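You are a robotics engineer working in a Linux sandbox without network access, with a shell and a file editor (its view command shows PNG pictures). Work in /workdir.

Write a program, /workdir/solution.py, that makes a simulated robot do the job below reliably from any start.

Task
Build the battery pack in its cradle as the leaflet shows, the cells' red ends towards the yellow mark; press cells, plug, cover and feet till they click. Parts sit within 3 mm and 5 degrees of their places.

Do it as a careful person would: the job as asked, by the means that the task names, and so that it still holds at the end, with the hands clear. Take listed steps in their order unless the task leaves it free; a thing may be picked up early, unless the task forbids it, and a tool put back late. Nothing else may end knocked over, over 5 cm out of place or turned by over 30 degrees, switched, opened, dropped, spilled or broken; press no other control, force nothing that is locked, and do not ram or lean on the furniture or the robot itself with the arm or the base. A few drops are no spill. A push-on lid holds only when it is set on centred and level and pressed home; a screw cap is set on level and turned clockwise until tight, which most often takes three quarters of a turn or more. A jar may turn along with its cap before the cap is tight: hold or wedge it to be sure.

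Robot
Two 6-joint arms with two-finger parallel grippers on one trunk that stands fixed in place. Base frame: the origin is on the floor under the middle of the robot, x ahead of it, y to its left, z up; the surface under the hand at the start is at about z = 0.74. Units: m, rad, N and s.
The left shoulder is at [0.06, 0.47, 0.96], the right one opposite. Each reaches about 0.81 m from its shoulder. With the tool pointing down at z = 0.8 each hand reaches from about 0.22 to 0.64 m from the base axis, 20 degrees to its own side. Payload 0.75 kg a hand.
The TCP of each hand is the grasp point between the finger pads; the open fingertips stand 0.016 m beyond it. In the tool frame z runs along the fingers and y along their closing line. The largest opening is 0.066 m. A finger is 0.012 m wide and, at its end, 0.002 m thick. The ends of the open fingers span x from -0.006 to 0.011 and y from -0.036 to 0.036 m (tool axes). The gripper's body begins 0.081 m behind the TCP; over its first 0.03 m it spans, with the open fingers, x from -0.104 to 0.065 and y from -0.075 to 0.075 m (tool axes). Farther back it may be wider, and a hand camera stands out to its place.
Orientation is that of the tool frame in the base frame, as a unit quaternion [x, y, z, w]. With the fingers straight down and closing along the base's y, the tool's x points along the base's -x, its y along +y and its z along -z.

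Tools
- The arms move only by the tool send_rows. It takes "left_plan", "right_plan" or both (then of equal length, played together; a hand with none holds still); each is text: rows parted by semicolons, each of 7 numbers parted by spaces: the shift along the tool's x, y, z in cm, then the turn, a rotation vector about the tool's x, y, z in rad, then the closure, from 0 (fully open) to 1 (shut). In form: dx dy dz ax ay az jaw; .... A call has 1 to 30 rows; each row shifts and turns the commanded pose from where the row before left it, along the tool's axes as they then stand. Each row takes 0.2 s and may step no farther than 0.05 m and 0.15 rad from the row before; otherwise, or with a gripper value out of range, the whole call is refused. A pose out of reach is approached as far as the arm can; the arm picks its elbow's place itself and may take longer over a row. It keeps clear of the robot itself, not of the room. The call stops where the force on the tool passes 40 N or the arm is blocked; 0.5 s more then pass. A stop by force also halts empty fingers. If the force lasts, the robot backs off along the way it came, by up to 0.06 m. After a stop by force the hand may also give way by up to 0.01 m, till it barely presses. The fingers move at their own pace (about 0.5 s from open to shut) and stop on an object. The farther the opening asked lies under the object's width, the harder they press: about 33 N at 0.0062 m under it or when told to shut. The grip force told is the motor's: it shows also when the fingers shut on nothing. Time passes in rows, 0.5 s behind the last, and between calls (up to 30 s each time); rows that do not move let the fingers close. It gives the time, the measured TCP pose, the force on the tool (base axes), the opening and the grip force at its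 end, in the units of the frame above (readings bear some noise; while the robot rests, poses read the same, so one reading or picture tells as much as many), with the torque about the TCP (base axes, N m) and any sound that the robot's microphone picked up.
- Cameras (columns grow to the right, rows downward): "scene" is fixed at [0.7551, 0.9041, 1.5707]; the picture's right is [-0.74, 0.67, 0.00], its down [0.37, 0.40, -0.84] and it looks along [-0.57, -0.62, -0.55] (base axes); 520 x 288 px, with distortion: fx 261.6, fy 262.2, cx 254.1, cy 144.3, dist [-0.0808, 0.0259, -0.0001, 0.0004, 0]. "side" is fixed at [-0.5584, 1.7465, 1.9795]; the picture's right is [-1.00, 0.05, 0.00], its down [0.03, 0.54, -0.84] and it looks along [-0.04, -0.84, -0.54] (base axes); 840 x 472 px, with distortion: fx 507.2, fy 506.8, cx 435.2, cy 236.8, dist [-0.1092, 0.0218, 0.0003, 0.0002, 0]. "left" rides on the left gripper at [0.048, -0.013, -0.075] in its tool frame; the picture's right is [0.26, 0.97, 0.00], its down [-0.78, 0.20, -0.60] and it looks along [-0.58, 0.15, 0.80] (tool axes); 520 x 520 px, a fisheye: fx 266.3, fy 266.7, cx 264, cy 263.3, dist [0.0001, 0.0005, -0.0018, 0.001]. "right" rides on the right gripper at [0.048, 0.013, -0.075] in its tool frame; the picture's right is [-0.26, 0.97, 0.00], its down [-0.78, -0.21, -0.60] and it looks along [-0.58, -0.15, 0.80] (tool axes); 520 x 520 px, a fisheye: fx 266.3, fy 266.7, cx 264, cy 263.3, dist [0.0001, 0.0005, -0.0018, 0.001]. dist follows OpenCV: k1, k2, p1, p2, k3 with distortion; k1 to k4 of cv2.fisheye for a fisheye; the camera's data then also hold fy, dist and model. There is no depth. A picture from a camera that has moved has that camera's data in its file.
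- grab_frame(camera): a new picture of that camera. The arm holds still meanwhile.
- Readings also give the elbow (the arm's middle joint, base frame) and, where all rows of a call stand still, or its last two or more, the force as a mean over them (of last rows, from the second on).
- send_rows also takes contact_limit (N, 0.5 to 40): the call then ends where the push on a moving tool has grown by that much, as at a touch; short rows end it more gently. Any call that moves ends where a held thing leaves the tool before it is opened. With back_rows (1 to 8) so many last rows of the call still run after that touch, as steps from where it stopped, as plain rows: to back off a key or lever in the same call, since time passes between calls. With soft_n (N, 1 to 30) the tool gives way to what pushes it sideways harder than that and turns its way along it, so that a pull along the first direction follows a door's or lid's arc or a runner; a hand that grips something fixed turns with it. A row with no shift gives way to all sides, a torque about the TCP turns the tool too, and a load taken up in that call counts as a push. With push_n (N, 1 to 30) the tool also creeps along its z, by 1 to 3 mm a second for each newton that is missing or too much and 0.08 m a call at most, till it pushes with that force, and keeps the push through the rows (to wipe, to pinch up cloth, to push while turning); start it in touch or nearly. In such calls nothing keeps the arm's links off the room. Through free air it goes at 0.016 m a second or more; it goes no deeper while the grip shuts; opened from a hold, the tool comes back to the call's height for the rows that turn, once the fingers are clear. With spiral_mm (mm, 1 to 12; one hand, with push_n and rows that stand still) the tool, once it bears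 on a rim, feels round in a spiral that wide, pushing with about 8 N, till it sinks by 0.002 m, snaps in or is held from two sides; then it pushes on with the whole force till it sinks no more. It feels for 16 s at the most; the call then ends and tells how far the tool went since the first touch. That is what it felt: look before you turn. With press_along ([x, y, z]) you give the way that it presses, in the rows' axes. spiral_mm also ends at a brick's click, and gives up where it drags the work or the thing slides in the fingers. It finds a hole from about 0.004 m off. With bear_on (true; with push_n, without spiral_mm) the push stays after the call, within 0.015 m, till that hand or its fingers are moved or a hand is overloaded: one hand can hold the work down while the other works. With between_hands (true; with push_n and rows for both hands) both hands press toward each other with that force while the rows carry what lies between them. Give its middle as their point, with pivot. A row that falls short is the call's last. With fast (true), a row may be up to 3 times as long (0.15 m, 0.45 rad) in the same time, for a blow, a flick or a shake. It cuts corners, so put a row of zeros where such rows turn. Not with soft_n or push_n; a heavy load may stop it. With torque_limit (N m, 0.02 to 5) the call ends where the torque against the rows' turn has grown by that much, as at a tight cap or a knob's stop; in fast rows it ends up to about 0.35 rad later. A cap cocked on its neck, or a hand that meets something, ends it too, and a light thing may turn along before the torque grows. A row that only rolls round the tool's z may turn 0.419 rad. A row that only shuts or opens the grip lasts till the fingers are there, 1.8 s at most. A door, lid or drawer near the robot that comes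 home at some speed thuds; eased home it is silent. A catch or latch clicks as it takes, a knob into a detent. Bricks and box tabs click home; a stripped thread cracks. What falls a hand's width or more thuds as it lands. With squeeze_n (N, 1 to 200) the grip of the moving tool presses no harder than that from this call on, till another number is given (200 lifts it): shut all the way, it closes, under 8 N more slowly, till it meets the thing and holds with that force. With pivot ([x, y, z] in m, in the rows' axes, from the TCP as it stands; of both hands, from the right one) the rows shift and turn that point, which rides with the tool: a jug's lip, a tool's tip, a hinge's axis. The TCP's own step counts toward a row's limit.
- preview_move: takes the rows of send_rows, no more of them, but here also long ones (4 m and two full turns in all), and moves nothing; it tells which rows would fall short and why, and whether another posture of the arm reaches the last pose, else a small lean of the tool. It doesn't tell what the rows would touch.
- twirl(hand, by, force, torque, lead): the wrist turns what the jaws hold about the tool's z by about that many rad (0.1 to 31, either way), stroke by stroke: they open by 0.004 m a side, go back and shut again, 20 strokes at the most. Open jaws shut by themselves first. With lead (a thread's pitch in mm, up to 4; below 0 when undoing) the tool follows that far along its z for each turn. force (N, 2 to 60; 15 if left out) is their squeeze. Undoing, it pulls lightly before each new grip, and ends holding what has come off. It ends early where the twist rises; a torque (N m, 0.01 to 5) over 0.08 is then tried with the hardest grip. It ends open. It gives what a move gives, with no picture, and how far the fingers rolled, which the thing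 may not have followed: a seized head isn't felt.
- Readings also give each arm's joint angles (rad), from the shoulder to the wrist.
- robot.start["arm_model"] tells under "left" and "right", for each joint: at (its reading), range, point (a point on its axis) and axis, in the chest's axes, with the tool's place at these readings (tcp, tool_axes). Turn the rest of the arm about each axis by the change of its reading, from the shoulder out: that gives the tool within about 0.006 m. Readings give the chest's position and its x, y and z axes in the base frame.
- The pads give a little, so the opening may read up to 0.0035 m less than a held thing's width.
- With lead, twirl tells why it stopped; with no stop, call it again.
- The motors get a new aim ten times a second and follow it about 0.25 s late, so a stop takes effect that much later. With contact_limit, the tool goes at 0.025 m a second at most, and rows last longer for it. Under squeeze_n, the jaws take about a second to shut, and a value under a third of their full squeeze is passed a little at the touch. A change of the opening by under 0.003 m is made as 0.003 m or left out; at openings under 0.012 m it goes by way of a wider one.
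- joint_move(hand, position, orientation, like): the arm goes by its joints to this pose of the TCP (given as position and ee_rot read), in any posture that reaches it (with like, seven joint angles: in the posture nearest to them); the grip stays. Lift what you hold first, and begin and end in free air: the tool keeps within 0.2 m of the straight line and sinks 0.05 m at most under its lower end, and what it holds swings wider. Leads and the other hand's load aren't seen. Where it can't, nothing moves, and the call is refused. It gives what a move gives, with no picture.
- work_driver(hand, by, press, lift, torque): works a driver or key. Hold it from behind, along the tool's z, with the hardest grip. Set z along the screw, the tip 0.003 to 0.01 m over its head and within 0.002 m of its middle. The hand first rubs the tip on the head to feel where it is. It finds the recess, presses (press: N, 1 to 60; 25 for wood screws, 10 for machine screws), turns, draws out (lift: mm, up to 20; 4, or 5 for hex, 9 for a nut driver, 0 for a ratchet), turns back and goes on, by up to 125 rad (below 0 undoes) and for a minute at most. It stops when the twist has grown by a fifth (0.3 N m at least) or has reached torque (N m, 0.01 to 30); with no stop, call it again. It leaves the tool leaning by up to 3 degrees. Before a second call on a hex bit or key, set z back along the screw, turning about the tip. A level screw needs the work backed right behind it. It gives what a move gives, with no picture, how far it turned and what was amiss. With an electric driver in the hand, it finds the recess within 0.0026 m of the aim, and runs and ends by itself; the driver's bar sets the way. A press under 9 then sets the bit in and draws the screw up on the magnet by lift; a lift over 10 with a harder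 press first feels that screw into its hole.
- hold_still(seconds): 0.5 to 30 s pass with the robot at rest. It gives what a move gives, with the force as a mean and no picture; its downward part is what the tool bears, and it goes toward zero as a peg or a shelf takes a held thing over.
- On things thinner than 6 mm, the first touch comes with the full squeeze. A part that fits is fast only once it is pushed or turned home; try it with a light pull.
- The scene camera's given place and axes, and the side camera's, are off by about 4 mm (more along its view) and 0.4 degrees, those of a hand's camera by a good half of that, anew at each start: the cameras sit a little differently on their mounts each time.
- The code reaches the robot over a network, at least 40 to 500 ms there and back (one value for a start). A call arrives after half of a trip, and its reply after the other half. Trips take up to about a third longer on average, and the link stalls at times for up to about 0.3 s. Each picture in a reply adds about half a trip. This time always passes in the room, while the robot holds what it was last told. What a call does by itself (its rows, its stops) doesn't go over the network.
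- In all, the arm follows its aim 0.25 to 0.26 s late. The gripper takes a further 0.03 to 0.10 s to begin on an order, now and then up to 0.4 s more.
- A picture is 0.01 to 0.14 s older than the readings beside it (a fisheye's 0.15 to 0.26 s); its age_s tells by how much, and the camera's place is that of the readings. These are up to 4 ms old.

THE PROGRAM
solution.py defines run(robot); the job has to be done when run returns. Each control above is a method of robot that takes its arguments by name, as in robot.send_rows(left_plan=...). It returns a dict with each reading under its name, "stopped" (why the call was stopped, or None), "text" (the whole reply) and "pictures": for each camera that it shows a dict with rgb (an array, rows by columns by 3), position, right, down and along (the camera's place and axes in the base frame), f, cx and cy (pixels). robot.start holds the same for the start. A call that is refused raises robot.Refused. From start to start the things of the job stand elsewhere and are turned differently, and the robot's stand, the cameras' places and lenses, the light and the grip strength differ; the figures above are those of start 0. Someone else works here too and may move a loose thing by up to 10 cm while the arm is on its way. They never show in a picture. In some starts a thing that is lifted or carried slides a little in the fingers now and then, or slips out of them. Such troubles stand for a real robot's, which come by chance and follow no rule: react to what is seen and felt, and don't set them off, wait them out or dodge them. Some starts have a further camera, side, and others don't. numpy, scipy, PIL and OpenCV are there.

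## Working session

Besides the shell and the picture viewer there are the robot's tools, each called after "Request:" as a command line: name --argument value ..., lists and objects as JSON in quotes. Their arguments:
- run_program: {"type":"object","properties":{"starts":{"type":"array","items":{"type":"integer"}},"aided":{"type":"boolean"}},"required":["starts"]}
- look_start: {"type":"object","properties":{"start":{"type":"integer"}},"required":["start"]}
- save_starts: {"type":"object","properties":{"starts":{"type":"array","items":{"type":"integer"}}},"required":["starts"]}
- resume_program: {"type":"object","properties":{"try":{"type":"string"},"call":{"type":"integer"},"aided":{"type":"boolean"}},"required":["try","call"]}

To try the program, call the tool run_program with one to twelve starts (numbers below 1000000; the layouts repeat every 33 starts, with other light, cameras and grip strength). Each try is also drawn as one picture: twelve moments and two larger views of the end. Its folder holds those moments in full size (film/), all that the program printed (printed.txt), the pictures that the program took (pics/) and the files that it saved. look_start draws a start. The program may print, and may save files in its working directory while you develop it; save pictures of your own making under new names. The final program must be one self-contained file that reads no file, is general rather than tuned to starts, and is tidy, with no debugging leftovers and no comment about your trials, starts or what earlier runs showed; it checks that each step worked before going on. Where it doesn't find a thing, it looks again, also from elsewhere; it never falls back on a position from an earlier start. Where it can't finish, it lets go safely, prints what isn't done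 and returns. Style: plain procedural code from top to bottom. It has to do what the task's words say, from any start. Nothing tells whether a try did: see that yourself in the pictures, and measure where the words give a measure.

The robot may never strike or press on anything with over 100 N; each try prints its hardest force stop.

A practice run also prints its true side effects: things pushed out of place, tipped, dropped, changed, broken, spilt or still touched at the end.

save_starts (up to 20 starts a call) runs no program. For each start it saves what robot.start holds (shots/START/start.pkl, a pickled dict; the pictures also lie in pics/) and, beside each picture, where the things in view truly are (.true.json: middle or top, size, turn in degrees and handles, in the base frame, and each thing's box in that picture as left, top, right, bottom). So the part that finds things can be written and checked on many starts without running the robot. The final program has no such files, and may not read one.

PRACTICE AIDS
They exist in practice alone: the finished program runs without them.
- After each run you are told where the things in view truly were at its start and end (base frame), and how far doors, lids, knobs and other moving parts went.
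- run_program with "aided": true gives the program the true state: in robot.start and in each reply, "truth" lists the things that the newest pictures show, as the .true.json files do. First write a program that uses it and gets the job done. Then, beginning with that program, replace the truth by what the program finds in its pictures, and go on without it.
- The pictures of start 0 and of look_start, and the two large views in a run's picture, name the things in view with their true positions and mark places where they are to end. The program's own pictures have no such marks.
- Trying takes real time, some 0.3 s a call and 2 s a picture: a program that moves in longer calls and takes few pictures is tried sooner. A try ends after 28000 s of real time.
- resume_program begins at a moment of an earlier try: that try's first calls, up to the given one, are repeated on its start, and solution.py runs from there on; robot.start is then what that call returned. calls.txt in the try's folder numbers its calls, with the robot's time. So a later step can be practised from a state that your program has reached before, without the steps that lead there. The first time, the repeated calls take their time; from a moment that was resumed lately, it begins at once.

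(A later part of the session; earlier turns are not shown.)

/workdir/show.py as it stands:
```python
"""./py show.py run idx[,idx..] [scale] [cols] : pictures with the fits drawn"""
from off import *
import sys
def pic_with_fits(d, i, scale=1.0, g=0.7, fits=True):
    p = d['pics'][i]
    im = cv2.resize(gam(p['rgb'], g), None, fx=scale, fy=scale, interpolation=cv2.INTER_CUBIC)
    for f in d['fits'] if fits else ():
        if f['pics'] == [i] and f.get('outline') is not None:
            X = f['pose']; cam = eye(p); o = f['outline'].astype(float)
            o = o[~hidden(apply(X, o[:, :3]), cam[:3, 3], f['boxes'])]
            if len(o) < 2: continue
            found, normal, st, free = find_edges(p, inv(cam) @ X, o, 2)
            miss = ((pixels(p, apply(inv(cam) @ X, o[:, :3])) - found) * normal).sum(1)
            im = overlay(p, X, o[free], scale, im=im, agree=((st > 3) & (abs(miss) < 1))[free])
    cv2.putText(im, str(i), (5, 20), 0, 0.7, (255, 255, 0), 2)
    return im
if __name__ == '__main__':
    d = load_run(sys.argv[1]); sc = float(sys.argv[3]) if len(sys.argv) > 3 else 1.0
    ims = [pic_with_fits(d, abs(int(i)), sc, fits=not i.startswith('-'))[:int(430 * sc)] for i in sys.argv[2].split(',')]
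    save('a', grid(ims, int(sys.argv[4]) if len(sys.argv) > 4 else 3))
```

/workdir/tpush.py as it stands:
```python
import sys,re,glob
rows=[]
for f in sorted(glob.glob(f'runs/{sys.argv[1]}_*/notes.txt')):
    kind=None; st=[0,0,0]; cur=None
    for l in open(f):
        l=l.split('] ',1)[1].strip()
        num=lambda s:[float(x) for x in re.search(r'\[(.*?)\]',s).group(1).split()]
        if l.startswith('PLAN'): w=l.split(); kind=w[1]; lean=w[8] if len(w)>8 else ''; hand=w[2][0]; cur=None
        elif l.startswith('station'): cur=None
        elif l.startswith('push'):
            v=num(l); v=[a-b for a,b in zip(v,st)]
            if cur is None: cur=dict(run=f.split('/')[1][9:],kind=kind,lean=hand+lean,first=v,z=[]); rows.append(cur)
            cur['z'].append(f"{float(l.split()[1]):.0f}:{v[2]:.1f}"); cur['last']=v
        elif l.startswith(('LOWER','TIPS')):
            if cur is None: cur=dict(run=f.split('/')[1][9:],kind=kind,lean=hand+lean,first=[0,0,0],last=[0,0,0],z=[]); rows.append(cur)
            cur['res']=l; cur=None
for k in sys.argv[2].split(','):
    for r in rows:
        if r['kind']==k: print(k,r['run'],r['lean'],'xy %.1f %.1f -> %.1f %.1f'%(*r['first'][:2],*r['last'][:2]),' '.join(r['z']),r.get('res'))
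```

Request:
run_program --starts '[0,2,7,8,10,11,12,13,14,15]' --aided true

```text
start 0: the program ran to its end; ended at 1434 s after 724 calls; force stops 0; side effects: none; picture: runs/019_start0/film.png
truly, at the start (base frame, m): battery shell middle [0.398, 0.11, 0.747], turned 3.0 degrees; protection board middle [0.388, -0.068, 0.753], turned -88.0 degrees; battery cell middle [0.566, -0.193, 0.749], turned 171.0 degrees; battery cell middle [0.542, -0.063, 0.754], turned -2.0 degrees; battery cell middle [0.565, -0.127, 0.749], turned -102.0 degrees; battery cell middle [0.43, -0.151, 0.752], turned -153.0 degrees; battery cell middle [0.303, -0.258, 0.749], turned -77.0 degrees; battery cell middle [0.411, -0.024, 0.749], turned -66.0 degrees; plug block middle [0.549, -0.521, 0.748], turned -95.0 degrees; battery cover middle [0.41, -0.347, 0.75], turned -86.0 degrees; rubber foot middle [0.436, -0.083, 0.746], turned -33.0 degrees; rubber foot middle [0.541, -0.271, 0.746], turned -122.0 degrees; cell holder middle [0.349, -0.07, 0.745], turned -88.0 degrees; leaflet middle [0.734, -0.189, 0.873], turned -87.0 degrees; dusty fan middle [0.447, -0.57, 0.746], turned -78.0 degrees; laptop drive middle [0.492, 0.275, 0.795], turned -125.0 degrees
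truly, at the end (base frame, m): battery shell middle [0.493, -0.099, 0.753], turned -90.0 degrees; protection board middle [0.492, -0.09, 0.758], turned -90.0 degrees; battery cell middle [0.478, -0.09, 0.758], turned -89.0 degrees; battery cell middle [0.507, -0.09, 0.758], turned -91.0 degrees; battery cell middle [0.478, -0.16, 0.758], turned -90.0 degrees; battery cell middle [0.507, -0.02, 0.759], turned -90.0 degrees; battery cell middle [0.507, -0.16, 0.758], turned -90.0 degrees; battery cell middle [0.478, -0.02, 0.758], turned -90.0 degrees; plug block middle [0.493, -0.21, 0.759], turned -90.0 degrees; battery cover middle [0.493, -0.09, 0.763], turned 90.0 degrees; rubber foot middle [0.493, -0.168, 0.777], turned 90.0 degrees; rubber foot middle [0.498, -0.039, 0.777], turned -88.0 degrees; laptop drive middle [0.492, 0.275, 0.795], turned -125.0 degrees; drive holder middle [0.492, 0.275, 0.753], turned -125.0 degrees; leaflet middle [0.734, -0.189, 0.873], turned -87.0 degrees; green plug middle [0.542, 0.369, 0.746], turned -90.0 degrees
Traceback (most recent call last):
  File "solution.py", line 1927, in run
    try: _run(robot)
         ~~~~^^^^^^^
  File "solution.py", line 1806, in run
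    if not install(kind, seats):
           ~~~~~~~^^^^^^^^^^^^^
  File "solution.py", line 1778, in install
    look_around()
    ~~~~~~~~~~~^^
  File "solution.py", line 1456, in look_around
    survey(overview())
    ~~~~~~^^^^^^^^^^^^
  File "solution.py", line 1924, in survey
    if CUR['surveys'] > 7: raise Exception('too many surveys')
                           ^^^^^^^^^^^^^^^^^^^^^^^^^^^^^^^^^^^
Exception: too many surveys
S1116112 sh+ ce+ ce+ ce+ ce+ ce+ ce+ bo+ pl+ S1116112 tips- co- co+ fo+ fo- S1116111 S1116111 S1116111 S1116112 S1116111 S1116111 cpu 122

start 2: the program ran to its end; ended at 777 s after 418 calls; force stops 0; side effects: none; picture: runs/019_start2/film.png
truly, at the start (base frame, m): battery shell middle [0.458, 0.277, 0.747], turned -162.0 degrees; protection board middle [0.363, 0.043, 0.753], turned -88.0 degrees; battery cell middle [0.3, 0.252, 0.749], turned -107.0 degrees; battery cell middle [0.305, 0.046, 0.753], turned -161.0 degrees; battery cell middle [0.28, -0.267, 0.749], turned -81.0 degrees; battery cell middle [0.432, 0.08, 0.753], turned -168.0 degrees; battery cell middle [0.486, -0.013, 0.755], turned 106.0 degrees; battery cell middle [0.548, 0.069, 0.753], turned 138.0 degrees; plug block middle [0.48, -0.327, 0.748], turned 129.0 degrees; battery cover middle [0.43, -0.2, 0.75], turned 10.0 degrees; rubber foot middle [0.362, -0.282, 0.746], turned -141.0 degrees; rubber foot middle [0.577, -0.238, 0.746], turned 159.0 degrees; cell holder middle [0.324, 0.041, 0.745], turned -88.0 degrees; laptop drive middle [0.492, 0.425, 0.795], turned -125.0 degrees; drive holder middle [0.492, 0.425, 0.753], turned -125.0 degrees; dusty fan middle [0.447, -0.42, 0.746], turned -78.0 degrees
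truly, at the end (base frame, m): battery shell middle [0.497, 0.125, 0.758], turned -51.0 degrees; protection board middle [0.491, 0.132, 0.763], turned -51.0 degrees; battery cell middle [0.503, 0.141, 0.765], turned -53.0 degrees; battery cell middle [0.459, 0.195, 0.766], turned -51.0 degrees; battery cell middle [0.524, 0.068, 0.759], turned -50.0 degrees; battery cell middle [0.48, 0.122, 0.763], turned -50.0 degrees; battery cell middle [0.547, 0.087, 0.76], turned -51.0 degrees; battery cell middle [0.436, 0.177, 0.767], turned -52.0 degrees; plug block middle [0.48, -0.327, 0.748], turned 129.0 degrees; battery cover middle [0.43, -0.2, 0.75], turned 10.0 degrees; rubber foot middle [0.362, -0.282, 0.746], turned -141.0 degrees; rubber foot middle [0.577, -0.238, 0.746], turned 159.0 degrees; laptop drive middle [0.492, 0.425, 0.795], turned -125.0 degrees; drive holder middle [0.492, 0.425, 0.753], turned -125.0 degrees; leaflet middle [0.751, 0.0, 0.873], turned -87.0 degrees; dusty fan middle [0.447, -0.42, 0.746], turned -78.0 degrees
Traceback (most recent call last):
  File "solution.py", line 1927, in run
    try: _run(robot)
         ~~~~^^^^^^^
  File "solution.py", line 1806, in run
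    if not install(kind, seats):
           ~~~~~~~^^^^^^^^^^^^^
  File "solution.py", line 1778, in install
    look_around()
    ~~~~~~~~~~~^^
  File "solution.py", line 1456, in look_around
    survey(overview())
    ~~~~~~^^^^^^^^^^^^
  File "solution.py", line 1924, in survey
    if CUR['surveys'] > 7: raise Exception('too many surveys')
                           ^^^^^^^^^^^^^^^^^^^^^^^^^^^^^^^^^^^
Exception: too many surveys
S1116112 sh+ ce+ S1116112 ce+ ce+ ce+ ce+ ce+ S1116012 bo- S1116012 S1116012 S1116012 S1116012 S1116012 cpu 136

start 7: the program did not end by itself; ended at 628 s after 411 calls; force stops 0; side effects: none; picture: runs/019_start7/film.png
truly, at the start (base frame, m): battery shell middle [0.432, 0.21, 0.747], turned 0.0 degrees; protection board middle [0.373, -0.046, 0.753], turned -96.0 degrees; battery cell middle [0.523, -0.009, 0.755], turned -120.0 degrees; battery cell middle [0.487, -0.305, 0.749], turned -24.0 degrees; battery cell middle [0.363, 0.135, 0.749], turned 32.0 degrees; battery cell middle [0.454, -0.019, 0.755], turned -108.0 degrees; battery cell middle [0.44, 0.082, 0.753], turned -175.0 degrees; battery cell middle [0.501, -0.107, 0.755], turned 120.0 degrees; plug block middle [0.587, -0.358, 0.748], turned 153.0 degrees; battery cover middle [0.387, -0.236, 0.75], turned -2.0 degrees; rubber foot middle [0.344, -0.328, 0.746], turned -101.0 degrees; rubber foot middle [0.413, -0.353, 0.746], turned -160.0 degrees; cell holder middle [0.334, -0.042, 0.745], turned -96.0 degrees; laptop drive middle [0.492, 0.325, 0.795], turned -125.0 degrees; drive holder middle [0.492, 0.325, 0.753], turned -125.0 degrees; dusty fan middle [0.447, -0.52, 0.746], turned -78.0 degrees
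truly, at the end (base frame, m): battery shell middle [0.472, -0.047, 0.755], turned -61.0 degrees; protection board middle [0.467, -0.04, 0.759], turned -61.0 degrees; battery cell middle [0.42, 0.014, 0.755], turned -60.0 degrees; battery cell middle [0.514, -0.093, 0.763], turned -60.0 degrees; battery cell middle [0.446, 0.029, 0.757], turned -61.0 degrees; battery cell middle [0.48, -0.032, 0.763], turned -59.0 degrees; battery cell middle [0.454, -0.047, 0.758], turned -60.0 degrees; battery cell middle [0.488, -0.108, 0.762], turned -60.0 degrees; plug block middle [0.587, -0.358, 0.748], turned 153.0 degrees; battery cover middle [0.387, -0.236, 0.75], turned -2.0 degrees; rubber foot middle [0.413, -0.353, 0.746], turned -160.0 degrees; laptop drive middle [0.492, 0.325, 0.795], turned -125.0 degrees; drive holder middle [0.492, 0.325, 0.753], turned -125.0 degrees; leaflet middle [0.722, -0.033, 0.873], turned -92.0 degrees; green plug middle [0.542, 0.419, 0.746], turned -90.0 degrees; green network lead middle [0.466, 0.465, 0.743]

start 8: the program ran to its end; ended at 1517 s after 846 calls; force stops 0; side effects: none; picture: runs/019_start8/film.png
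truly, at the start (base frame, m): battery shell middle [0.466, 0.287, 0.747], turned 161.0 degrees; protection board middle [0.383, 0.06, 0.753], turned -93.0 degrees; battery cell middle [0.428, 0.018, 0.749], turned 110.0 degrees; battery cell middle [0.327, -0.195, 0.749], turned -167.0 degrees; battery cell middle [0.444, 0.102, 0.754], turned 168.0 degrees; battery cell middle [0.51, -0.031, 0.755], turned -91.0 degrees; battery cell middle [0.516, 0.131, 0.755], turned 108.0 degrees; battery cell middle [0.56, 0.048, 0.749], turned -129.0 degrees; plug block middle [0.569, -0.029, 0.748], turned 33.0 degrees; battery cover middle [0.434, -0.12, 0.75], turned -3.0 degrees; rubber foot middle [0.538, -0.275, 0.746], turned 140.0 degrees; rubber foot middle [0.55, -0.192, 0.746], turned 32.0 degrees; cell holder middle [0.344, 0.062, 0.745], turned -93.0 degrees; laptop drive middle [0.492, 0.425, 0.795], turned -125.0 degrees; drive holder middle [0.492, 0.425, 0.753], turned -125.0 degrees; green plug middle [0.542, 0.519, 0.746], turned -90.0 degrees
truly, at the end (base frame, m): battery shell middle [0.493, 0.049, 0.753], turned -90.0 degrees; protection board middle [0.492, 0.059, 0.758], turned -90.0 degrees; battery cell middle [0.478, 0.128, 0.758], turned -90.0 degrees; battery cell middle [0.507, 0.128, 0.758], turned -90.0 degrees; battery cell middle [0.507, -0.012, 0.758], turned -90.0 degrees; battery cell middle [0.507, 0.058, 0.759], turned -91.0 degrees; battery cell middle [0.478, 0.058, 0.758], turned -90.0 degrees; plug block middle [0.493, -0.061, 0.759], turned -90.0 degrees; battery cover middle [0.493, 0.058, 0.763], turned 90.0 degrees; rubber foot middle [0.391, -0.109, 0.746], turned -1.0 degrees; cell holder middle [0.344, 0.062, 0.745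], turned -93.0 degrees; dusty fan middle [0.447, -0.42, 0.746], turned -78.0 degrees; thumb nut middle [0.49, -0.548, 0.781], turned -90.0 degrees; leaflet middle [0.721, 0.001, 0.873], turned -93.0 degrees; clamp bar middle [0.49, -0.578, 0.777], turned -90.0 degrees; thumb nut middle [0.49, -0.608, 0.781], turned -90.0 degrees
Traceback (most recent call last):
  File "solution.py", line 1927, in run
    try: _run(robot)
         ~~~~^^^^^^^
  File "solution.py", line 1806, in run
    if not install(kind, seats):
           ~~~~~~~^^^^^^^^^^^^^
  File "solution.py", line 1787, in install
    elif put_in(plan, seats[plan['seat']]):
         ~~~~~~^^^^^^^^^^^^^^^^^^^^^^^^^^^
  File "solution.py", line 1904, in put_in
    if CUR['bad'] > 4: raise Exception('too many bad puts')
                       ^^^^^^^^^^^^^^^^^^^^^^^^^^^^^^^^^^^^
Exception: too many bad puts
S1116112 sh+ ce+ ce+ ce+ ce+ ce+ ce+ bo+ pl+ co+ fo+ fo- fo- fo- fo- fo- cpu 123

start 10: the program ran to its end; ended at 32 s after 23 calls; force stops 0; side effects: none; picture: runs/019_start10/film.png
truly, at the start (base frame, m): battery shell middle [0.43, 0.274, 0.747], turned -12.0 degrees; protection board middle [0.346, 0.05, 0.753], turned -89.0 degrees; battery cell middle [0.342, 0.167, 0.753], turned 94.0 degrees; battery cell middle [0.298, 0.109, 0.753], turned 1.0 degrees; battery cell middle [0.376, -0.192, 0.749], turned -134.0 degrees; battery cell middle [0.447, 0.08, 0.755], turned 157.0 degrees; battery cell middle [0.533, -0.014, 0.749], turned -120.0 degrees; battery cell middle [0.446, -0.034, 0.755], turned 102.0 degrees; plug block middle [0.326, -0.119, 0.748], turned 124.0 degrees; battery cover middle [0.478, -0.299, 0.75], turned 13.0 degrees; rubber foot middle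 [0.47, -0.115, 0.746], turned 91.0 degrees; rubber foot middle [0.241, -0.133, 0.746], turned -55.0 degrees; cell holder middle [0.307, 0.049, 0.745], turned -89.0 degrees; laptop drive middle [0.442, 0.425, 0.795], turned -125.0 degrees; dusty fan middle [0.397, -0.42, 0.746], turned -78.0 degrees; drive holder middle [0.442, 0.425, 0.753], turned -125.0 degrees
truly, at the end (base frame, m): battery shell middle [0.43, 0.274, 0.747], turned -12.0 degrees; protection board middle [0.346, 0.05, 0.753], turned -89.0 degrees; battery cell middle [0.342, 0.167, 0.753], turned 94.0 degrees; battery cell middle [0.298, 0.109, 0.753], turned 1.0 degrees; battery cell middle [0.376, -0.192, 0.749], turned -134.0 degrees; battery cell middle [0.447, 0.08, 0.755], turned 157.0 degrees; battery cell middle [0.533, -0.014, 0.749], turned -120.0 degrees; battery cell middle [0.446, -0.034, 0.755], turned 102.0 degrees; plug block middle [0.326, -0.119, 0.748], turned 124.0 degrees; battery cover middle [0.478, -0.299, 0.75], turned 13.0 degrees; rubber foot middle [0.47, -0.115, 0.746], turned 91.0 degrees; cell holder middle [0.307, 0.049, 0.745], turned -89.0 degrees; laptop drive middle [0.442, 0.425, 0.795], turned -125.0 degrees; drive holder middle [0.442, 0.425, 0.753], turned -125.0 degrees; green network lead middle [0.416, 0.565, 0.743]; leaflet middle [0.707, 0.116, 0.873], turned -82.0 degrees
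Nothing is done: the cradle was not found.
 cpu 3

start 11: the program ran to its end; ended at 1098 s after 575 calls; force stops 0; side effects: none; picture: runs/019_start11/film.png
truly, at the start (base frame, m): battery shell middle [0.556, 0.183, 0.747], turned 12.0 degrees; protection board middle [0.426, -0.045, 0.753], turned -98.0 degrees; battery cell middle [0.606, -0.032, 0.752], turned -10.0 degrees; battery cell middle [0.538, -0.012, 0.755], turned 78.0 degrees; battery cell middle [0.516, -0.085, 0.755], turned 166.0 degrees; battery cell middle [0.478, 0.057, 0.749], turned -122.0 degrees; battery cell middle [0.407, -0.162, 0.753], turned -62.0 degrees; battery cell middle [0.44, -0.391, 0.749], turned -160.0 degrees; plug block middle [0.634, -0.187, 0.748], turned 176.0 degrees; battery cover middle [0.441, -0.278, 0.75], turned 9.0 degrees; rubber foot middle [0.544, -0.369, 0.746], turned -36.0 degrees; rubber foot middle [0.33, -0.361, 0.746], turned -121.0 degrees; cell holder middle [0.387, -0.039, 0.745], turned -98.0 degrees; laptop drive middle [0.542, 0.325, 0.795], turned -125.0 degrees; drive holder middle [0.542, 0.325, 0.753], turned -125.0 degrees
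truly, at the end (base frame, m): battery shell middle [0.543, -0.051, 0.753], turned -90.0 degrees; battery cell middle [0.557, -0.042, 0.758], turned -90.0 degrees; battery cell middle [0.557, -0.112, 0.758], turned -90.0 degrees; battery cell middle [0.528, -0.112, 0.758], turned -90.0 degrees; battery cell middle [0.557, 0.028, 0.759], turned -90.0 degrees; battery cell middle [0.528, 0.028, 0.759], turned -91.0 degrees; battery cell middle [0.528, -0.042, 0.759], turned -90.0 degrees; plug block middle [0.543, -0.161, 0.759], turned -90.0 degrees; battery cover middle [0.543, -0.042, 0.763], turned -90.0 degrees; rubber foot middle [0.542, 0.036, 0.777], turned -90.0 degrees; rubber foot middle [0.543, -0.12, 0.777], turned 90.0 degrees; green network lead middle [0.516, 0.465, 0.743]; dusty fan middle [0.497, -0.52, 0.746], turned -78.0 degrees; laptop drive middle [0.542, 0.325, 0.795], turned -125.0 degrees; drive holder middle [0.542, 0.325, 0.753], turned -125.0 degrees; green plug middle [0.592, 0.419, 0.746], turned -90.0 degrees
S1116112 sh+ ce+ ce+ ce+ S1116112 ce+ ce+ ce+ bo+ pl+ co+ fo+ tips+ fo+ cpu 118

start 12: the program ran to its end; ended at 808 s after 507 calls; force stops 0; side effects: none; picture: runs/019_start12/film.png
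truly, at the start (base frame, m): battery shell middle [0.398, 0.204, 0.747], turned 9.0 degrees; protection board middle [0.352, -0.016, 0.753], turned -97.0 degrees; battery cell middle [0.517, -0.012, 0.749], turned -165.0 degrees; battery cell middle [0.314, 0.113, 0.753], turned 52.0 degrees; battery cell middle [0.291, -0.109, 0.753], turned -131.0 degrees; battery cell middle [0.512, -0.075, 0.752], turned -12.0 degrees; battery cell middle [0.541, 0.036, 0.749], turned -111.0 degrees; battery cell middle [0.393, -0.003, 0.749], turned 90.0 degrees; plug block middle [0.536, -0.163, 0.748], turned 31.0 degrees; battery cover middle [0.388, -0.232, 0.75], turned 16.0 degrees; rubber foot middle [0.313, -0.362, 0.746], turned -55.0 degrees; rubber foot middle [0.44, -0.327, 0.746], turned -166.0 degrees; cell holder middle [0.313, -0.011, 0.745], turned -97.0 degrees; laptop drive middle [0.442, 0.375, 0.795], turned -125.0 degrees; drive holder middle [0.442, 0.375, 0.753], turned -125.0 degrees; leaflet middle [0.693, -0.046, 0.873], turned -85.0 degrees
truly, at the end (base frame, m): battery shell middle [0.443, 0.0, 0.753], turned -90.0 degrees; protection board middle [0.442, 0.009, 0.758], turned -90.0 degrees; battery cell middle [0.428, 0.079, 0.758], turned -90.0 degrees; battery cell middle [0.457, 0.009, 0.759], turned -91.0 degrees; battery cell middle [0.428, -0.061, 0.758], turned -90.0 degrees; battery cell middle [0.457, -0.061, 0.758], turned -89.0 degrees; battery cell middle [0.428, 0.009, 0.758], turned -90.0 degrees; battery cell middle [0.457, 0.079, 0.758], turned -90.0 degrees; plug block middle [0.443, -0.111, 0.759], turned -90.0 degrees; battery cover middle [0.443, 0.009, 0.763], turned -90.0 degrees; rubber foot middle [0.443, 0.087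, 0.777], turned 90.0 degrees; rubber foot middle [0.443, -0.069, 0.777], turned 90.0 degrees; laptop drive middle [0.442, 0.375, 0.795], turned -125.0 degrees; dusty fan middle [0.397, -0.47, 0.746], turned -78.0 degrees; green network lead middle [0.416, 0.515, 0.743]; drive holder middle [0.442, 0.375, 0.753], turned -125.0 degrees
S1116112 S1116112 sh+ ce+ ce+ ce+ ce+ ce+ ce+ bo+ pl+ slip S1116112 co- co+ fo+ fo+ cpu 112

start 13: the program ran to its end; ended at 769 s after 394 calls; force stops 0; side effects: none; picture: runs/019_start13/film.png
truly, at the start (base frame, m): battery shell middle [0.511, 0.192, 0.747], turned -169.0 degrees; protection board middle [0.427, -0.054, 0.753], turned -88.0 degrees; battery cell middle [0.63, 0.035, 0.749], turned -118.0 degrees; battery cell middle [0.449, 0.101, 0.749], turned 173.0 degrees; battery cell middle [0.497, -0.135, 0.754], turned -157.0 degrees; battery cell middle [0.562, -0.136, 0.755], turned 87.0 degrees; battery cell middle [0.422, -0.342, 0.749], turned -100.0 degrees; battery cell middle [0.561, -0.04, 0.755], turned -139.0 degrees; plug block middle [0.342, -0.431, 0.748], turned -101.0 degrees; battery cover middle [0.57, -0.287, 0.75], turned 9.0 degrees; rubber foot middle [0.614, -0.198, 0.746], turned 173.0 degrees; rubber foot middle [0.546, -0.362, 0.746], turned 102.0 degrees; cell holder middle [0.388, -0.055, 0.745], turned -88.0 degrees; laptop drive middle [0.542, 0.325, 0.795], turned -125.0 degrees; drive holder middle [0.542, 0.325, 0.753], turned -125.0 degrees; dusty fan middle [0.497, -0.52, 0.746], turned -78.0 degrees
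truly, at the end (base frame, m): battery shell middle [0.542, -0.049, 0.753], turned -90.0 degrees; protection board middle [0.427, -0.054, 0.753], turned -88.0 degrees; battery cell middle [0.674, 0.005, 0.749], turned -124.0 degrees; battery cell middle [0.556, 0.03, 0.758], turned -90.0 degrees; battery cell middle [0.527, -0.11, 0.758], turned -90.0 degrees; battery cell middle [0.527, -0.04, 0.758], turned -90.0 degrees; battery cell middle [0.556, -0.04, 0.758], turned -90.0 degrees; battery cell middle [0.556, -0.11, 0.759], turned -89.0 degrees; plug block middle [0.342, -0.431, 0.748], turned -101.0 degrees; battery cover middle [0.57, -0.287, 0.75], turned 9.0 degrees; rubber foot middle [0.614, -0.198, 0.746], turned 173.0 degrees; rubber foot middle [0.546, -0.362, 0.746], turned 102.0 degrees; laptop drive middle [0.542, 0.325, 0.795], turned -125.0 degrees; drive holder middle [0.542, 0.325, 0.753], turned -125.0 degrees; green plug middle [0.592, 0.419, 0.746], turned -90.0 degrees; cell holder middle [0.388, -0.055, 0.745], turned -88.0 degrees
Traceback (most recent call last):
  File "solution.py", line 1927, in run
    try: _run(robot)
         ~~~~^^^^^^^
  File "solution.py", line 1806, in run
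    if not install(kind, seats):
           ~~~~~~~^^^^^^^^^^^^^
  File "solution.py", line 1783, in install
    look_around()
    ~~~~~~~~~~~^^
  File "solution.py", line 1456, in look_around
    survey(overview())
    ~~~~~~^^^^^^^^^^^^
  File "solution.py", line 1924, in survey
    if CUR['surveys'] > 7: raise Exception('too many surveys')
                           ^^^^^^^^^^^^^^^^^^^^^^^^^^^^^^^^^^^
Exception: too many surveys
S1116112 sh+ ce+ ce+ ce+ ce+ ce+ S1116112 S1116112 S1116112 S1116112 S1116112 S1116112 S1116112 cpu 147

start 14: the program ran to its end; ended at 1180 s after 732 calls; force stops 0; side effects: none; picture: runs/019_start14/film.png
truly, at the start (base frame, m): battery shell middle [0.464, 0.21, 0.747], turned -166.0 degrees; protection board middle [0.38, -0.026, 0.753], turned -95.0 degrees; battery cell middle [0.538, -0.047, 0.754], turned -31.0 degrees; battery cell middle [0.448, -0.033, 0.754], turned 3.0 degrees; battery cell middle [0.577, 0.09, 0.749], turned 92.0 degrees; battery cell middle [0.455, -0.192, 0.749], turned -74.0 degrees; battery cell middle [0.431, -0.116, 0.752], turned 145.0 degrees; battery cell middle [0.294, -0.148, 0.752], turned 119.0 degrees; plug block middle [0.358, -0.369, 0.748], turned 124.0 degrees; battery cover middle [0.643, -0.29, 0.75], turned -91.0 degrees; rubber foot middle [0.398, -0.264, 0.746], turned 92.0 degrees; rubber foot middle [0.56, -0.118, 0.746], turned 35.0 degrees; cell holder middle [0.342, -0.022, 0.745], turned -95.0 degrees; dusty fan middle [0.447, -0.47, 0.746], turned -78.0 degrees
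truly, at the end (base frame, m): battery shell middle [0.493, -0.001, 0.753], turned -90.0 degrees; protection board middle [0.493, 0.008, 0.758], turned -90.0 degrees; battery cell middle [0.478, 0.078, 0.759], turned -90.0 degrees; battery cell middle [0.478, -0.062, 0.758], turned -90.0 degrees; battery cell middle [0.507, 0.078, 0.758], turned -91.0 degrees; battery cell middle [0.507, 0.008, 0.759], turned -90.0 degrees; battery cell middle [0.507, -0.062, 0.759], turned -90.0 degrees; plug block middle [0.493, -0.111, 0.759], turned -90.0 degrees; battery cover middle [0.493, 0.008, 0.763], turned -90.0 degrees; rubber foot middle [0.492, -0.07, 0.777], turned -90.0 degrees; rubber foot middle [0.492, 0.057, 0.777], turned -90.0 degrees; laptop drive middle [0.492, 0.375, 0.795], turned -125.0 degrees; dusty fan middle [0.447, -0.47, 0.746], turned -78.0 degrees; green network lead middle [0.466, 0.515, 0.743]; drive holder middle [0.492, 0.375, 0.753], turned -125.0 degrees; thumb nut middle [0.49, -0.598, 0.781], turned -90.0 degrees
Not done: the foot and what comes after it.
S1116112 sh- sh- sh+ ce+ ce+ ce+ ce+ ce+ ce+ bo+ pl+ co+ fo+ fo- S1116112 fo- S1116111 S1116111 S1116111 S1116112 cpu 132

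start 15: the program ran to its end; ended at 981 s after 606 calls; force stops 0; side effects: none; picture: runs/019_start15/film.png
truly, at the start (base frame, m): battery shell middle [0.447, 0.198, 0.747], turned 0.0 degrees; protection board middle [0.375, -0.078, 0.753], turned -86.0 degrees; battery cell middle [0.563, 0.03, 0.752], turned 24.0 degrees; battery cell middle [0.325, 0.117, 0.749], turned 29.0 degrees; battery cell middle [0.421, -0.164, 0.749], turned -58.0 degrees; battery cell middle [0.507, -0.054, 0.755], turned -110.0 degrees; battery cell middle [0.399, -0.007, 0.749], turned -114.0 degrees; battery cell middle [0.489, -0.341, 0.749], turned 41.0 degrees; plug block middle [0.628, -0.312, 0.748], turned 78.0 degrees; battery cover middle [0.437, -0.255, 0.75], turned 2.0 degrees; rubber foot middle [0.388, -0.364, 0.746], turned -90.0 degrees; rubber foot middle [0.596, -0.104, 0.746], turned -161.0 degrees; cell holder middle [0.336, -0.08, 0.745], turned -86.0 degrees; laptop drive middle [0.492, 0.325, 0.795], turned -125.0 degrees; drive holder middle [0.492, 0.325, 0.753], turned -125.0 degrees; dusty fan middle [0.447, -0.52, 0.746], turned -78.0 degrees
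truly, at the end (base frame, m): battery shell middle [0.493, -0.05, 0.753], turned -90.0 degrees; protection board middle [0.492, -0.041, 0.758], turned -90.0 degrees; battery cell middle [0.478, 0.029, 0.758], turned -91.0 degrees; battery cell middle [0.478, -0.111, 0.758], turned -90.0 degrees; battery cell middle [0.507, -0.041, 0.758], turned -90.0 degrees; battery cell middle [0.507, 0.029, 0.759], turned -90.0 degrees; battery cell middle [0.507, -0.111, 0.758], turned -89.0 degrees; plug block middle [0.493, -0.16, 0.759], turned -90.0 degrees; battery cover middle [0.493, -0.036, 0.767], turned 90.0 degrees; rubber foot middle [0.388, -0.364, 0.746], turned -90.0 degrees; rubber foot middle [0.596, -0.104, 0.746], turned -161.0 degrees; laptop drive middle [0.492, 0.325, 0.795], turned -125.0 degrees; drive holder middle [0.492, 0.325, 0.753], turned -125.0 degrees; green plug middle [0.542, 0.419, 0.746], turned -90.0 degrees; leaflet middle [0.736, 0.0, 0.873], turned -90.0 degrees; cell holder middle [0.336, -0.08, 0.745], turned -86.0 degrees
Traceback (most recent call last):
  File "solution.py", line 1927, in run
    try: _run(robot)
         ~~~~^^^^^^^
  File "solution.py", line 1806, in run
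    if not install(kind, seats):
           ~~~~~~~^^^^^^^^^^^^^
  File "solution.py", line 1778, in install
    look_around()
    ~~~~~~~~~~~^^
  File "solution.py", line 1456, in look_around
    survey(overview())
    ~~~~~~^^^^^^^^^^^^
  File "solution.py", line 1924, in survey
    if CUR['surveys'] > 7: raise Exception('too many surveys')
                           ^^^^^^^^^^^^^^^^^^^^^^^^^^^^^^^^^^^
Exception: too many surveys
S1116112 slip S1116112 sh+ ce+ ce+ ce+ ce+ ce+ slip S1116112 ce+ bo+ pl+ slip S1116112 tips- co- anchor S1106112 S1106112 S1106112 S1106112 cpu 135
```

```bash
cd /workdir; for s in 2 7; do echo == $s; awk '/PLAN board/{f=1} f' runs/019_start$s/notes.txt | cut -c1-170 | head -60; done; cat runs/019_start7/printed.txt | tail -5
```

```text
== 2
[545|77] PLAN board left seat0 cost 1.9 lean 6 6 from [367.3  40.9 744.5] to [495.7  55.7 748.2]
[556|78]  track True [-0.2  0.3 -0.2 -0.8 -0.   0.1] 122 0.86
[558|78]  settle [-0.1 -2.9  1.4] [-0.4 -0.3  0.1]
[558|79]  track True [-0.2  0.2 -0.  -0.  -0.1  0. ] 85 0.60
[560|79]  settle [-0.7 -0.7  1.4] [-0.2 -0.3  0.1]
[562|79]  settle [-0.9  1.5 -0.9] [ 0.4  0.2 -0. ]
[566|80]  grip True [-0.6 -0.1  0.  -0.5 -0.2 -0. ] [(27, 0.54), (39, 0.8), (27, 0.53)] w 2.9
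[566|80] TAKE True [20.9 -0.  11.  12.4 -0.  13.3]
[570|81]  grip True [ 0.2 -0.1  0.1  0.5  0.  -0.1] [(25, 0.5), (32, 0.64), (26, 0.52)] w 2.9
[570|81]  station [-0.1 -0.1  0.3  0.   0.   0. ] play [-0.  -0.1 -0. ] [(64, 1.0), (73, 0.88)]
[575|81]  settle [-0.7  1.4 -1.7] [ 0.2  0.3 -0.1]
[575|82]  grip True [ 0.1 -0.1 -0.  -0.3  0.3  0. ] [(37, 0.74), (44, 0.88), (41, 0.8)] w 2.9
[575|82]  station [0.  0.1 0.2 0.  0.1 0. ] play [-0.   0.1  0. ] [(58, 1.0), (65, 0.96)]
[580|82]  settle [-0.3 -0.2 -1. ] [0.1 0.1 0. ]
[584|82]   push 3 [0.7 1.  4.3] 7.3
[586|82]   push 8 [0.5 0.9 4.2] 12.2
[588|82]   push 13 [0.3 0.9 4. ] 18.6
[588|82] LOWER [ 0.9 -0.3  4. ] clicks 0 nudge [0. 0.]
[590|83]  grip True [ 0.5  0.2  0.1  1.6 -0.   0.6] [(33, 0.67), (36, 0.71), (31, 0.63)] w 2.9
[590|83]  station [ 0.3 -0.1  0.  -0.   0.  -0. ] play [ 0.  -0.1 -0. ] [(60, 1.0), (68, 0.96)]
[592|83]  settle [ 1.4 -0.3  1.5] [-0.1 -0.1  0.2]
[592|84]  grip True [-0.3  0.1  0.   0.5  0.2 -0.1] [(30, 0.59), (43, 0.84), (36, 0.73)] w 2.9
[592|84]  station [0.3 0.1 0.3 0.  0.1 0. ] play [0. 0. 0.] [(58, 1.0), (67, 0.96)]
[596|84]  settle [-0.3 -0.2 -0.5] [0.1 0.  0.1]
[600|84]   push 3 [ 0.8 -0.4  4.5] 12.9
[602|84]   push 8 [1.  0.2 4.3] 16.0
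[604|84]   push 13 [1.  0.5 4.1] 22.4
[604|84] LOWER [ 0.5 -1.   4.1] clicks 0 nudge [-0.9  0.3]
[606|85]  grip True [ 0.2  0.2  0.1  1.4 -0.1  0.3] [(35, 0.71), (46, 0.9), (35, 0.71)] w 2.9
[606|85]  station [ 0.1  0.2  0.2  0.   0.  -0.1] play [-0.  0. -0.] [(58, 1.0), (66, 0.96)]
[608|85]  settle [ 0.8 -1.   0.1] [-0.2  0.   0. ]
[608|86]  grip True [-0.7  0.1  0.1  0.3 -0.1 -0.1] [(35, 0.7), (43, 0.86), (33, 0.67)] w 2.9
[608|86]  station [ 0.  -0.   0.2  0.   0.  -0. ] play [ 0. -0. -0.] [(58, 1.0), (66, 0.96)]
[611|86]  settle [-0.1 -0.2  0.9] [-0.2 -0.2  0. ]
[615|86]   push 3 [ 0.3 -0.5  0.5] 13.3
[616|86]   push 8 [ 0.4 -0.2  0.6] 15.5
[616|86] LOWER [-0.2 -0.4  0.6] clicks 0 nudge [-0.4  0.8]
[623|87]  station [ 0.3 -0.2  0.1 -0.  -0.1  0. ] play [ 0.  0. -0.] [(105, 0.61), (8, 0.05)]
[623|87]  offset None 5 0.04
[644|95] SURVEY 1116012
[654|95] PUT board False
[669|103] SURVEY 1116012
[691|111] SURVEY 1116012
[719|119] SURVEY 1116012
[748|127] SURVEY 1116012
[776|135] SURVEY 1116012
== 7
[504|77] PLAN board right seat0 cost 2.8 lean 12 11 from [376.6 -52.9 744.5] to [495.6 -49.8 748.7]
[512|78]  track True [-0.7  0.3  0.  -0.6 -0.  -0.1] 136 0.99
[513|78]  settle [ 1.4  2.9 -0.1] [0.2 0.2 0.2]
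[513|79]  track True [ 0.1  0.4 -0.  -0.2  0.   0. ] 73 0.56
[516|79]  settle [-0.4 -0.2 -0.7] [ 0.1 -0.   0.2]
[517|79]  settle [-1.1 -0.9 -0.4] [-0.4  0.3  0. ]
[520|80]  grip True [-0.  -0.1  0.  -0.1  0.1  0. ] [(31, 0.46), (38, 0.56), (31, 0.45)] w 2.9
[520|80] TAKE True [10.4  0.1 11.5 18.7  0.  14.7]
[523|81]  grip True [-0.  -0.3  0.  -0.5  0.   0.5] [(24, 0.35), (38, 0.56), (24, 0.36)] w 2.9
[523|81]  station [ 0.   0.1  1.5  0.  -0.1  0.1] play [-0.  -0.1  0. ] [(59, 1.0), (72, 1.0)]
[525|81]  settle [ 0.6 -0.1  0.6] [ 0.2 -0.3  0. ]
[525|82]  grip True [ 0.  -0.2 -0.  -0.8 -0.1 -0.8] [(21, 0.31), (44, 0.65), (28, 0.41)] w 2.9
[525|82]  station [ 0.   0.1  1.2  0.  -0.1  0. ] play [ 0.  0. -0.] [(54, 1.0), (64, 1.0)]
[526|82]  settle [-0.3 -0.3 -1.2] [-0.   0.  -0.2]
[530|82]   push 3 [-0.1  2.   4.1] 12.6
[531|82]   push 8 [ 1.6  0.9 -1.5] 14.8
[531|82] LOWER [ 0.8 -1.7 -1.4] clicks 0 nudge [0. 0.]
[536|83]  station [-0.4 -0.8  0.5 -0.   0.1 -0. ] play [0. 0. 0.] [(72, 0.65), (12, 0.09)]
[536|83]  offset None 0 0.00
[540|83]   SAID heard: thud
[552|91] SURVEY 1116011
[559|91] PUT board False
[570|99] SURVEY 1116012
[590|107] SURVEY 1116012
[608|115] SURVEY 1116012
```

```bash
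cd /workdir && ./py show.py runs/019_start2 -82,-86,-87 1.0 3 && cp v/a.png v/b.png && ./py show.py runs/019_start7 -81,-82,-83 1.0 3; tail -12 runs/019_start7/calls.txt | cut -c1-200; grep -n "" runs/019_start2/calls.txt | awk -F: '$0 ~ /61[0-9]\.|62[0-3]\./' | cut -c1-260 | head -20
```

```text
400 619.0 s send_rows
401 619.1 s grab_frame
402 619.3 s grab_frame
403 622.0 s send_rows
404 622.0 s grab_frame
405 622.2 s grab_frame
406 624.7 s send_rows
407 624.8 s grab_frame
408 624.9 s grab_frame
409 627.6 s send_rows
410 627.7 s grab_frame
411 627.8 s grab_frame
332:332 610.6 s send_rows
333:333 612.9 s send_rows
334:334 614.6 s send_rows
335:335 616.4 s send_rows
336:336 617.5 s send_rows
337:337 619.6 s send_rows
338:338 621.3 s send_rows
339:339 623.1 s send_rows
340:340 623.4 s grab_frameTraceback (most recent call last):
  File "/workdir/show.py", line 18, in <module>
    d = load_run(sys.argv[1]); sc = float(sys.argv[3]) if len(sys.argv) > 3 else 1.0
  File "/workdir/off.py", line 6, in load_run
    d = pickle.load(open(path + '/log.pkl', 'rb'))
                    ~~~~^^^^^^^^^^^^^^^^^^^^^^^^^
FileNotFoundError: [Errno 2] No such file or directory: 'runs/019_start7/log.pkl'
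```

View /workdir/v/b.png

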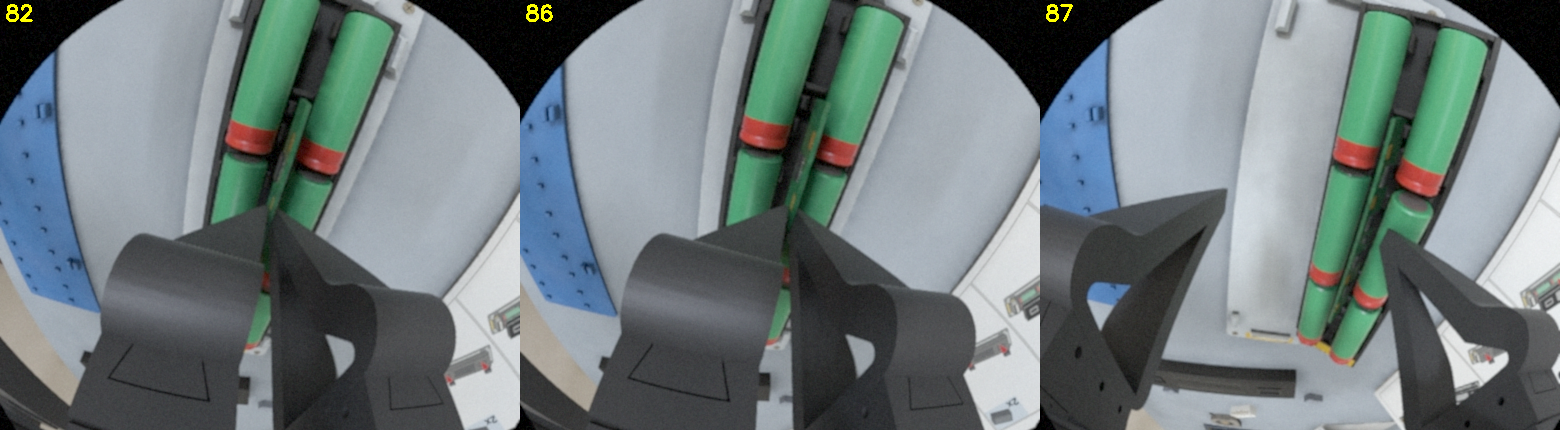

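View /workdir/v/a.png

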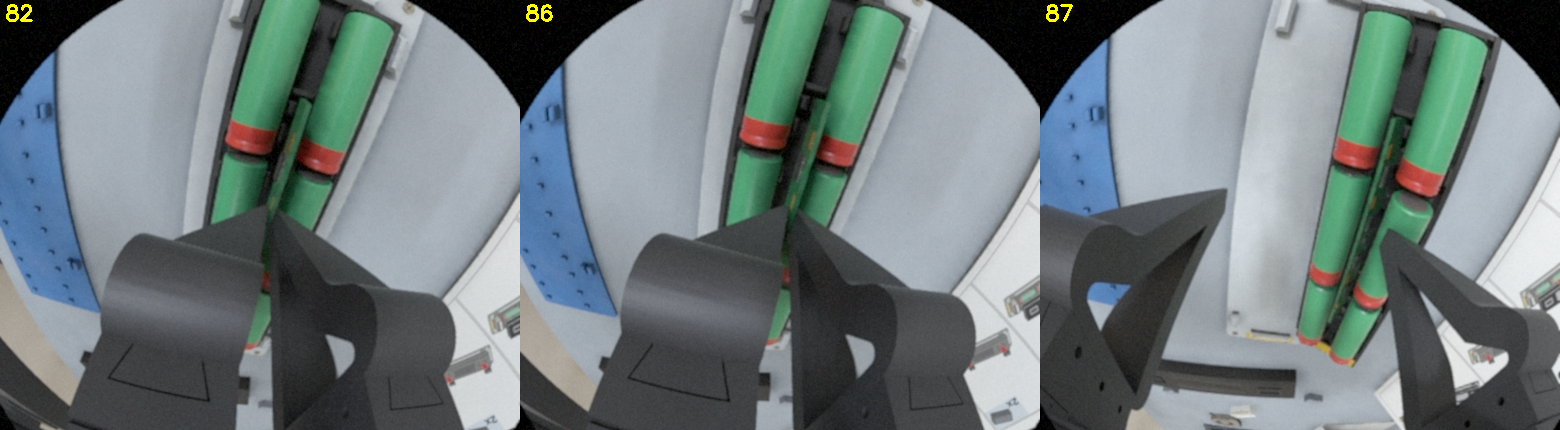

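```bash
cd /workdir && grep -n "def let_go" -A10 bak/src_ctx4/g_act.py; python3 tpush.py 019 board; for f in runs/017_start*/notes.txt runs/019_start*/notes.txt; do echo -n "$f: "; awk '/PLAN board/{f=1} f&&/TAKE|push|offset|PUT/{print} /PUT board/{exit}' $f | sed 's/^\[[0-9|]*\] *//' | awk '/TAKE/{t=$0} /push/{p=$0} /offset/{o=$0} END{print t " | " p " | " o}'; done
```

```text
171:def let_go(hand, thing):
172-    relax(hand)
173-    thing['pose'] = tool(hand) @ thing['grip']
174-    set_jaw(hand, thickness(thing['kind'], inv(thing['grip'])) + 0.004)
175-    rise(hand, 0.02)
176-    S['jaw'][hand] = WIDEST
177-    rise(hand, 0.025)
178-
179-
180-def take(plan):
181-    """Picks the thing up as planned; tells whether the hand holds it."""
board 0 r11 xy -0.3 0.3 -> 1.0 -1.5 3:7.4 8:-0.3 LOWER [-1.5 -1.  -0.3] clicks 0 nudge [0. 0.]
board 11 r36 xy 0.1 -1.7 -> -0.1 -1.2 3:1.0 8:0.6 LOWER [-1.2  0.   0.6] clicks 0 nudge [0. 0.]
board 12 l6 xy 0.8 0.2 -> 0.8 1.1 3:1.4 8:1.1 LOWER [ 1.1 -0.8  1.1] clicks 0 nudge [0. 0.]
board 14 l11 xy 1.6 -0.1 -> 1.8 -0.1 3:2.8 8:2.5 13:2.3 LOWER [-0.1 -1.8  2.3] clicks 0 nudge [0. 0.]
board 14 l11 xy 2.3 0.2 -> 2.9 0.5 3:2.9 8:2.5 13:2.4 LOWER [ 0.5 -2.9  2.4] clicks 0 nudge [0.  0.1]
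board 14 l11 xy 1.6 -0.2 -> 0.5 -0.8 3:3.0 8:2.2 13:-1.6 LOWER [-0.8 -0.5 -1.6] clicks 0 nudge [-0.  0.]
board 15 r11 xy -1.6 2.3 -> -1.6 2.3 3:10.4 8:10.4 13:10.3 LOWER [ 2.3  1.6 10.3] clicks 0 nudge [0. 0.]
board 15 r11 xy -1.6 0.7 -> 0.6 -2.1 3:9.8 8:1.7 LOWER [-2.1 -0.6  1.7] clicks 0 nudge [-0. -0.]
board 2 l6 xy 0.7 1.0 -> 0.3 0.9 3:4.3 8:4.2 13:4.0 LOWER [ 0.9 -0.3  4. ] clicks 0 nudge [0. 0.]
board 2 l6 xy 0.8 -0.4 -> 1.0 0.5 3:4.5 8:4.3 13:4.1 LOWER [ 0.5 -1.   4.1] clicks 0 nudge [-0.9  0.3]
board 2 l6 xy 0.3 -0.5 -> 0.4 -0.2 3:0.5 8:0.6 LOWER [-0.2 -0.4  0.6] clicks 0 nudge [-0.4  0.8]
board 7 r11 xy -0.1 2.0 -> 1.6 0.9 3:4.1 8:-1.5 LOWER [ 0.8 -1.7 -1.4] clicks 0 nudge [0. 0.]
board 8 l6 xy -1.5 -0.2 -> -1.6 0.2 3:1.9 8:-0.5 LOWER [ 0.3  1.6 -0.5] clicks 0 nudge [0. 0.]
runs/017_start0/notes.txt:  |  | 
runs/017_start1/notes.txt: TAKE True [ 9.5  0.1 12.9 18.2  0.1 14.3] | push 8 [0.4 0.5 1.9] 13.6 | offset [-0.7  0.9  4.8  3.6  0.1  0.1] 121 0.85
runs/017_start2/notes.txt: TAKE True [-10.7   0.3  11.6 -19.4   0.2  13. ] | push 8 [1.4 0.9 1. ] 17.3 | offset [ 0.9 -1.   1.9 -2.3  0.2  0. ] 126 0.89
runs/017_start3/notes.txt:  |  | 
runs/017_start4/notes.txt: TAKE True [ 3.6  0.  11.2 -4.9  0.  13.5] | push 8 [0.5 0.1 0.3] 11.6 | offset [ 0.4 -1.   1.1 -3.3  0.4  0.1] 136 0.96
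runs/017_start5/notes.txt: TAKE True [-5.5 -0.  11.2  3.2 -0.  12.6] | push 8 [-1.5  0.5 -0.2] 12.5 | offset [-1.  -1.1  1.2 -4.1 -0.1 -0. ] 137 0.96
runs/017_start6/notes.txt: TAKE True [ 3.8 -0.  12.1 -4.  -0.1 16.1] | push 8 [-0.7  0.4  0.4] 14.6 | offset [-0.6 -1.7 -0.8 -4.6  0.2  0.1] 139 0.98
runs/017_start7/notes.txt:  |  | 
runs/017_start8/notes.txt: TAKE True [ 4.2  0.1 11.3 -4.4  0.1 13.6] | push 8 [-0.  -0.   0.2] 17.1 | offset [-0.2 -2.4 -0.1 -7.1  1.   0. ] 137 0.96
runs/017_start9/notes.txt: TAKE True [-5.  -0.1 11.8  3.7  0.  13.3] | push 8 [0.9 1.  4.3] 11.0 | offset [ 0.5  1.3  5.   3.6 -0.6 -0. ] 135 0.95
runs/019_start0/notes.txt: TAKE True [26.6  0.2 12.4 34.8  0.2 15.6] | push 8 [ 1.  -1.5 -0.3] 10.8 | offset [-1.1 -0.8  0.3 -3.  -0.4 -0. ] 117 0.96
runs/019_start10/notes.txt:  |  | 
runs/019_start11/notes.txt: TAKE True [19.1  0.3 16.5 11.2  0.3 12.5] | push 8 [-0.1 -1.2  0.6] 15.5 | offset [ 0.2  0.8  1.4  2.5 -0.5  0. ] 141 0.99
runs/019_start12/notes.txt: TAKE True [19.7  0.2 12.1 11.2  0.1 14.4] | push 8 [0.8 1.1 1.1] 15.6 | offset [-1.  -1.4  0.6 -4.6 -0.   0.1] 125 0.88
runs/019_start13/notes.txt:  |  | 
runs/019_start14/notes.txt: TAKE True [19.4  0.3 10.6 11.2  0.3 13.7] | push 13 [ 0.5 -0.8 -1.6] 16.6 | offset [-1.  -1.3  1.9 -3.5  0.4 -0.1] 135 0.95
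runs/019_start15/notes.txt: TAKE True [-19.9  -0.1  11.4 -11.7  -0.1  14.7] | push 8 [ 0.6 -2.1  1.7] 7.5 | offset [ 0.7 -2.4  1.9 -4.1 -1.   0.2] 129 0.91
runs/019_start2/notes.txt: TAKE True [20.9 -0.  11.  12.4 -0.  13.3] | push 8 [ 0.4 -0.2  0.6] 15.5 | offset None 5 0.04
runs/019_start7/notes.txt: TAKE True [10.4  0.1 11.5 18.7  0.  14.7] | push 8 [ 1.6  0.9 -1.5] 14.8 | offset None 0 0.00
runs/019_start8/notes.txt: TAKE True [ 3.7  0.1 12.1 -4.8  0.1 14.4] | push 8 [-1.6  0.2 -0.5] 13.7 | offset [ 0.8 -1.3  0.1 -5.5  1.3 -0.2] 139 0.98
```

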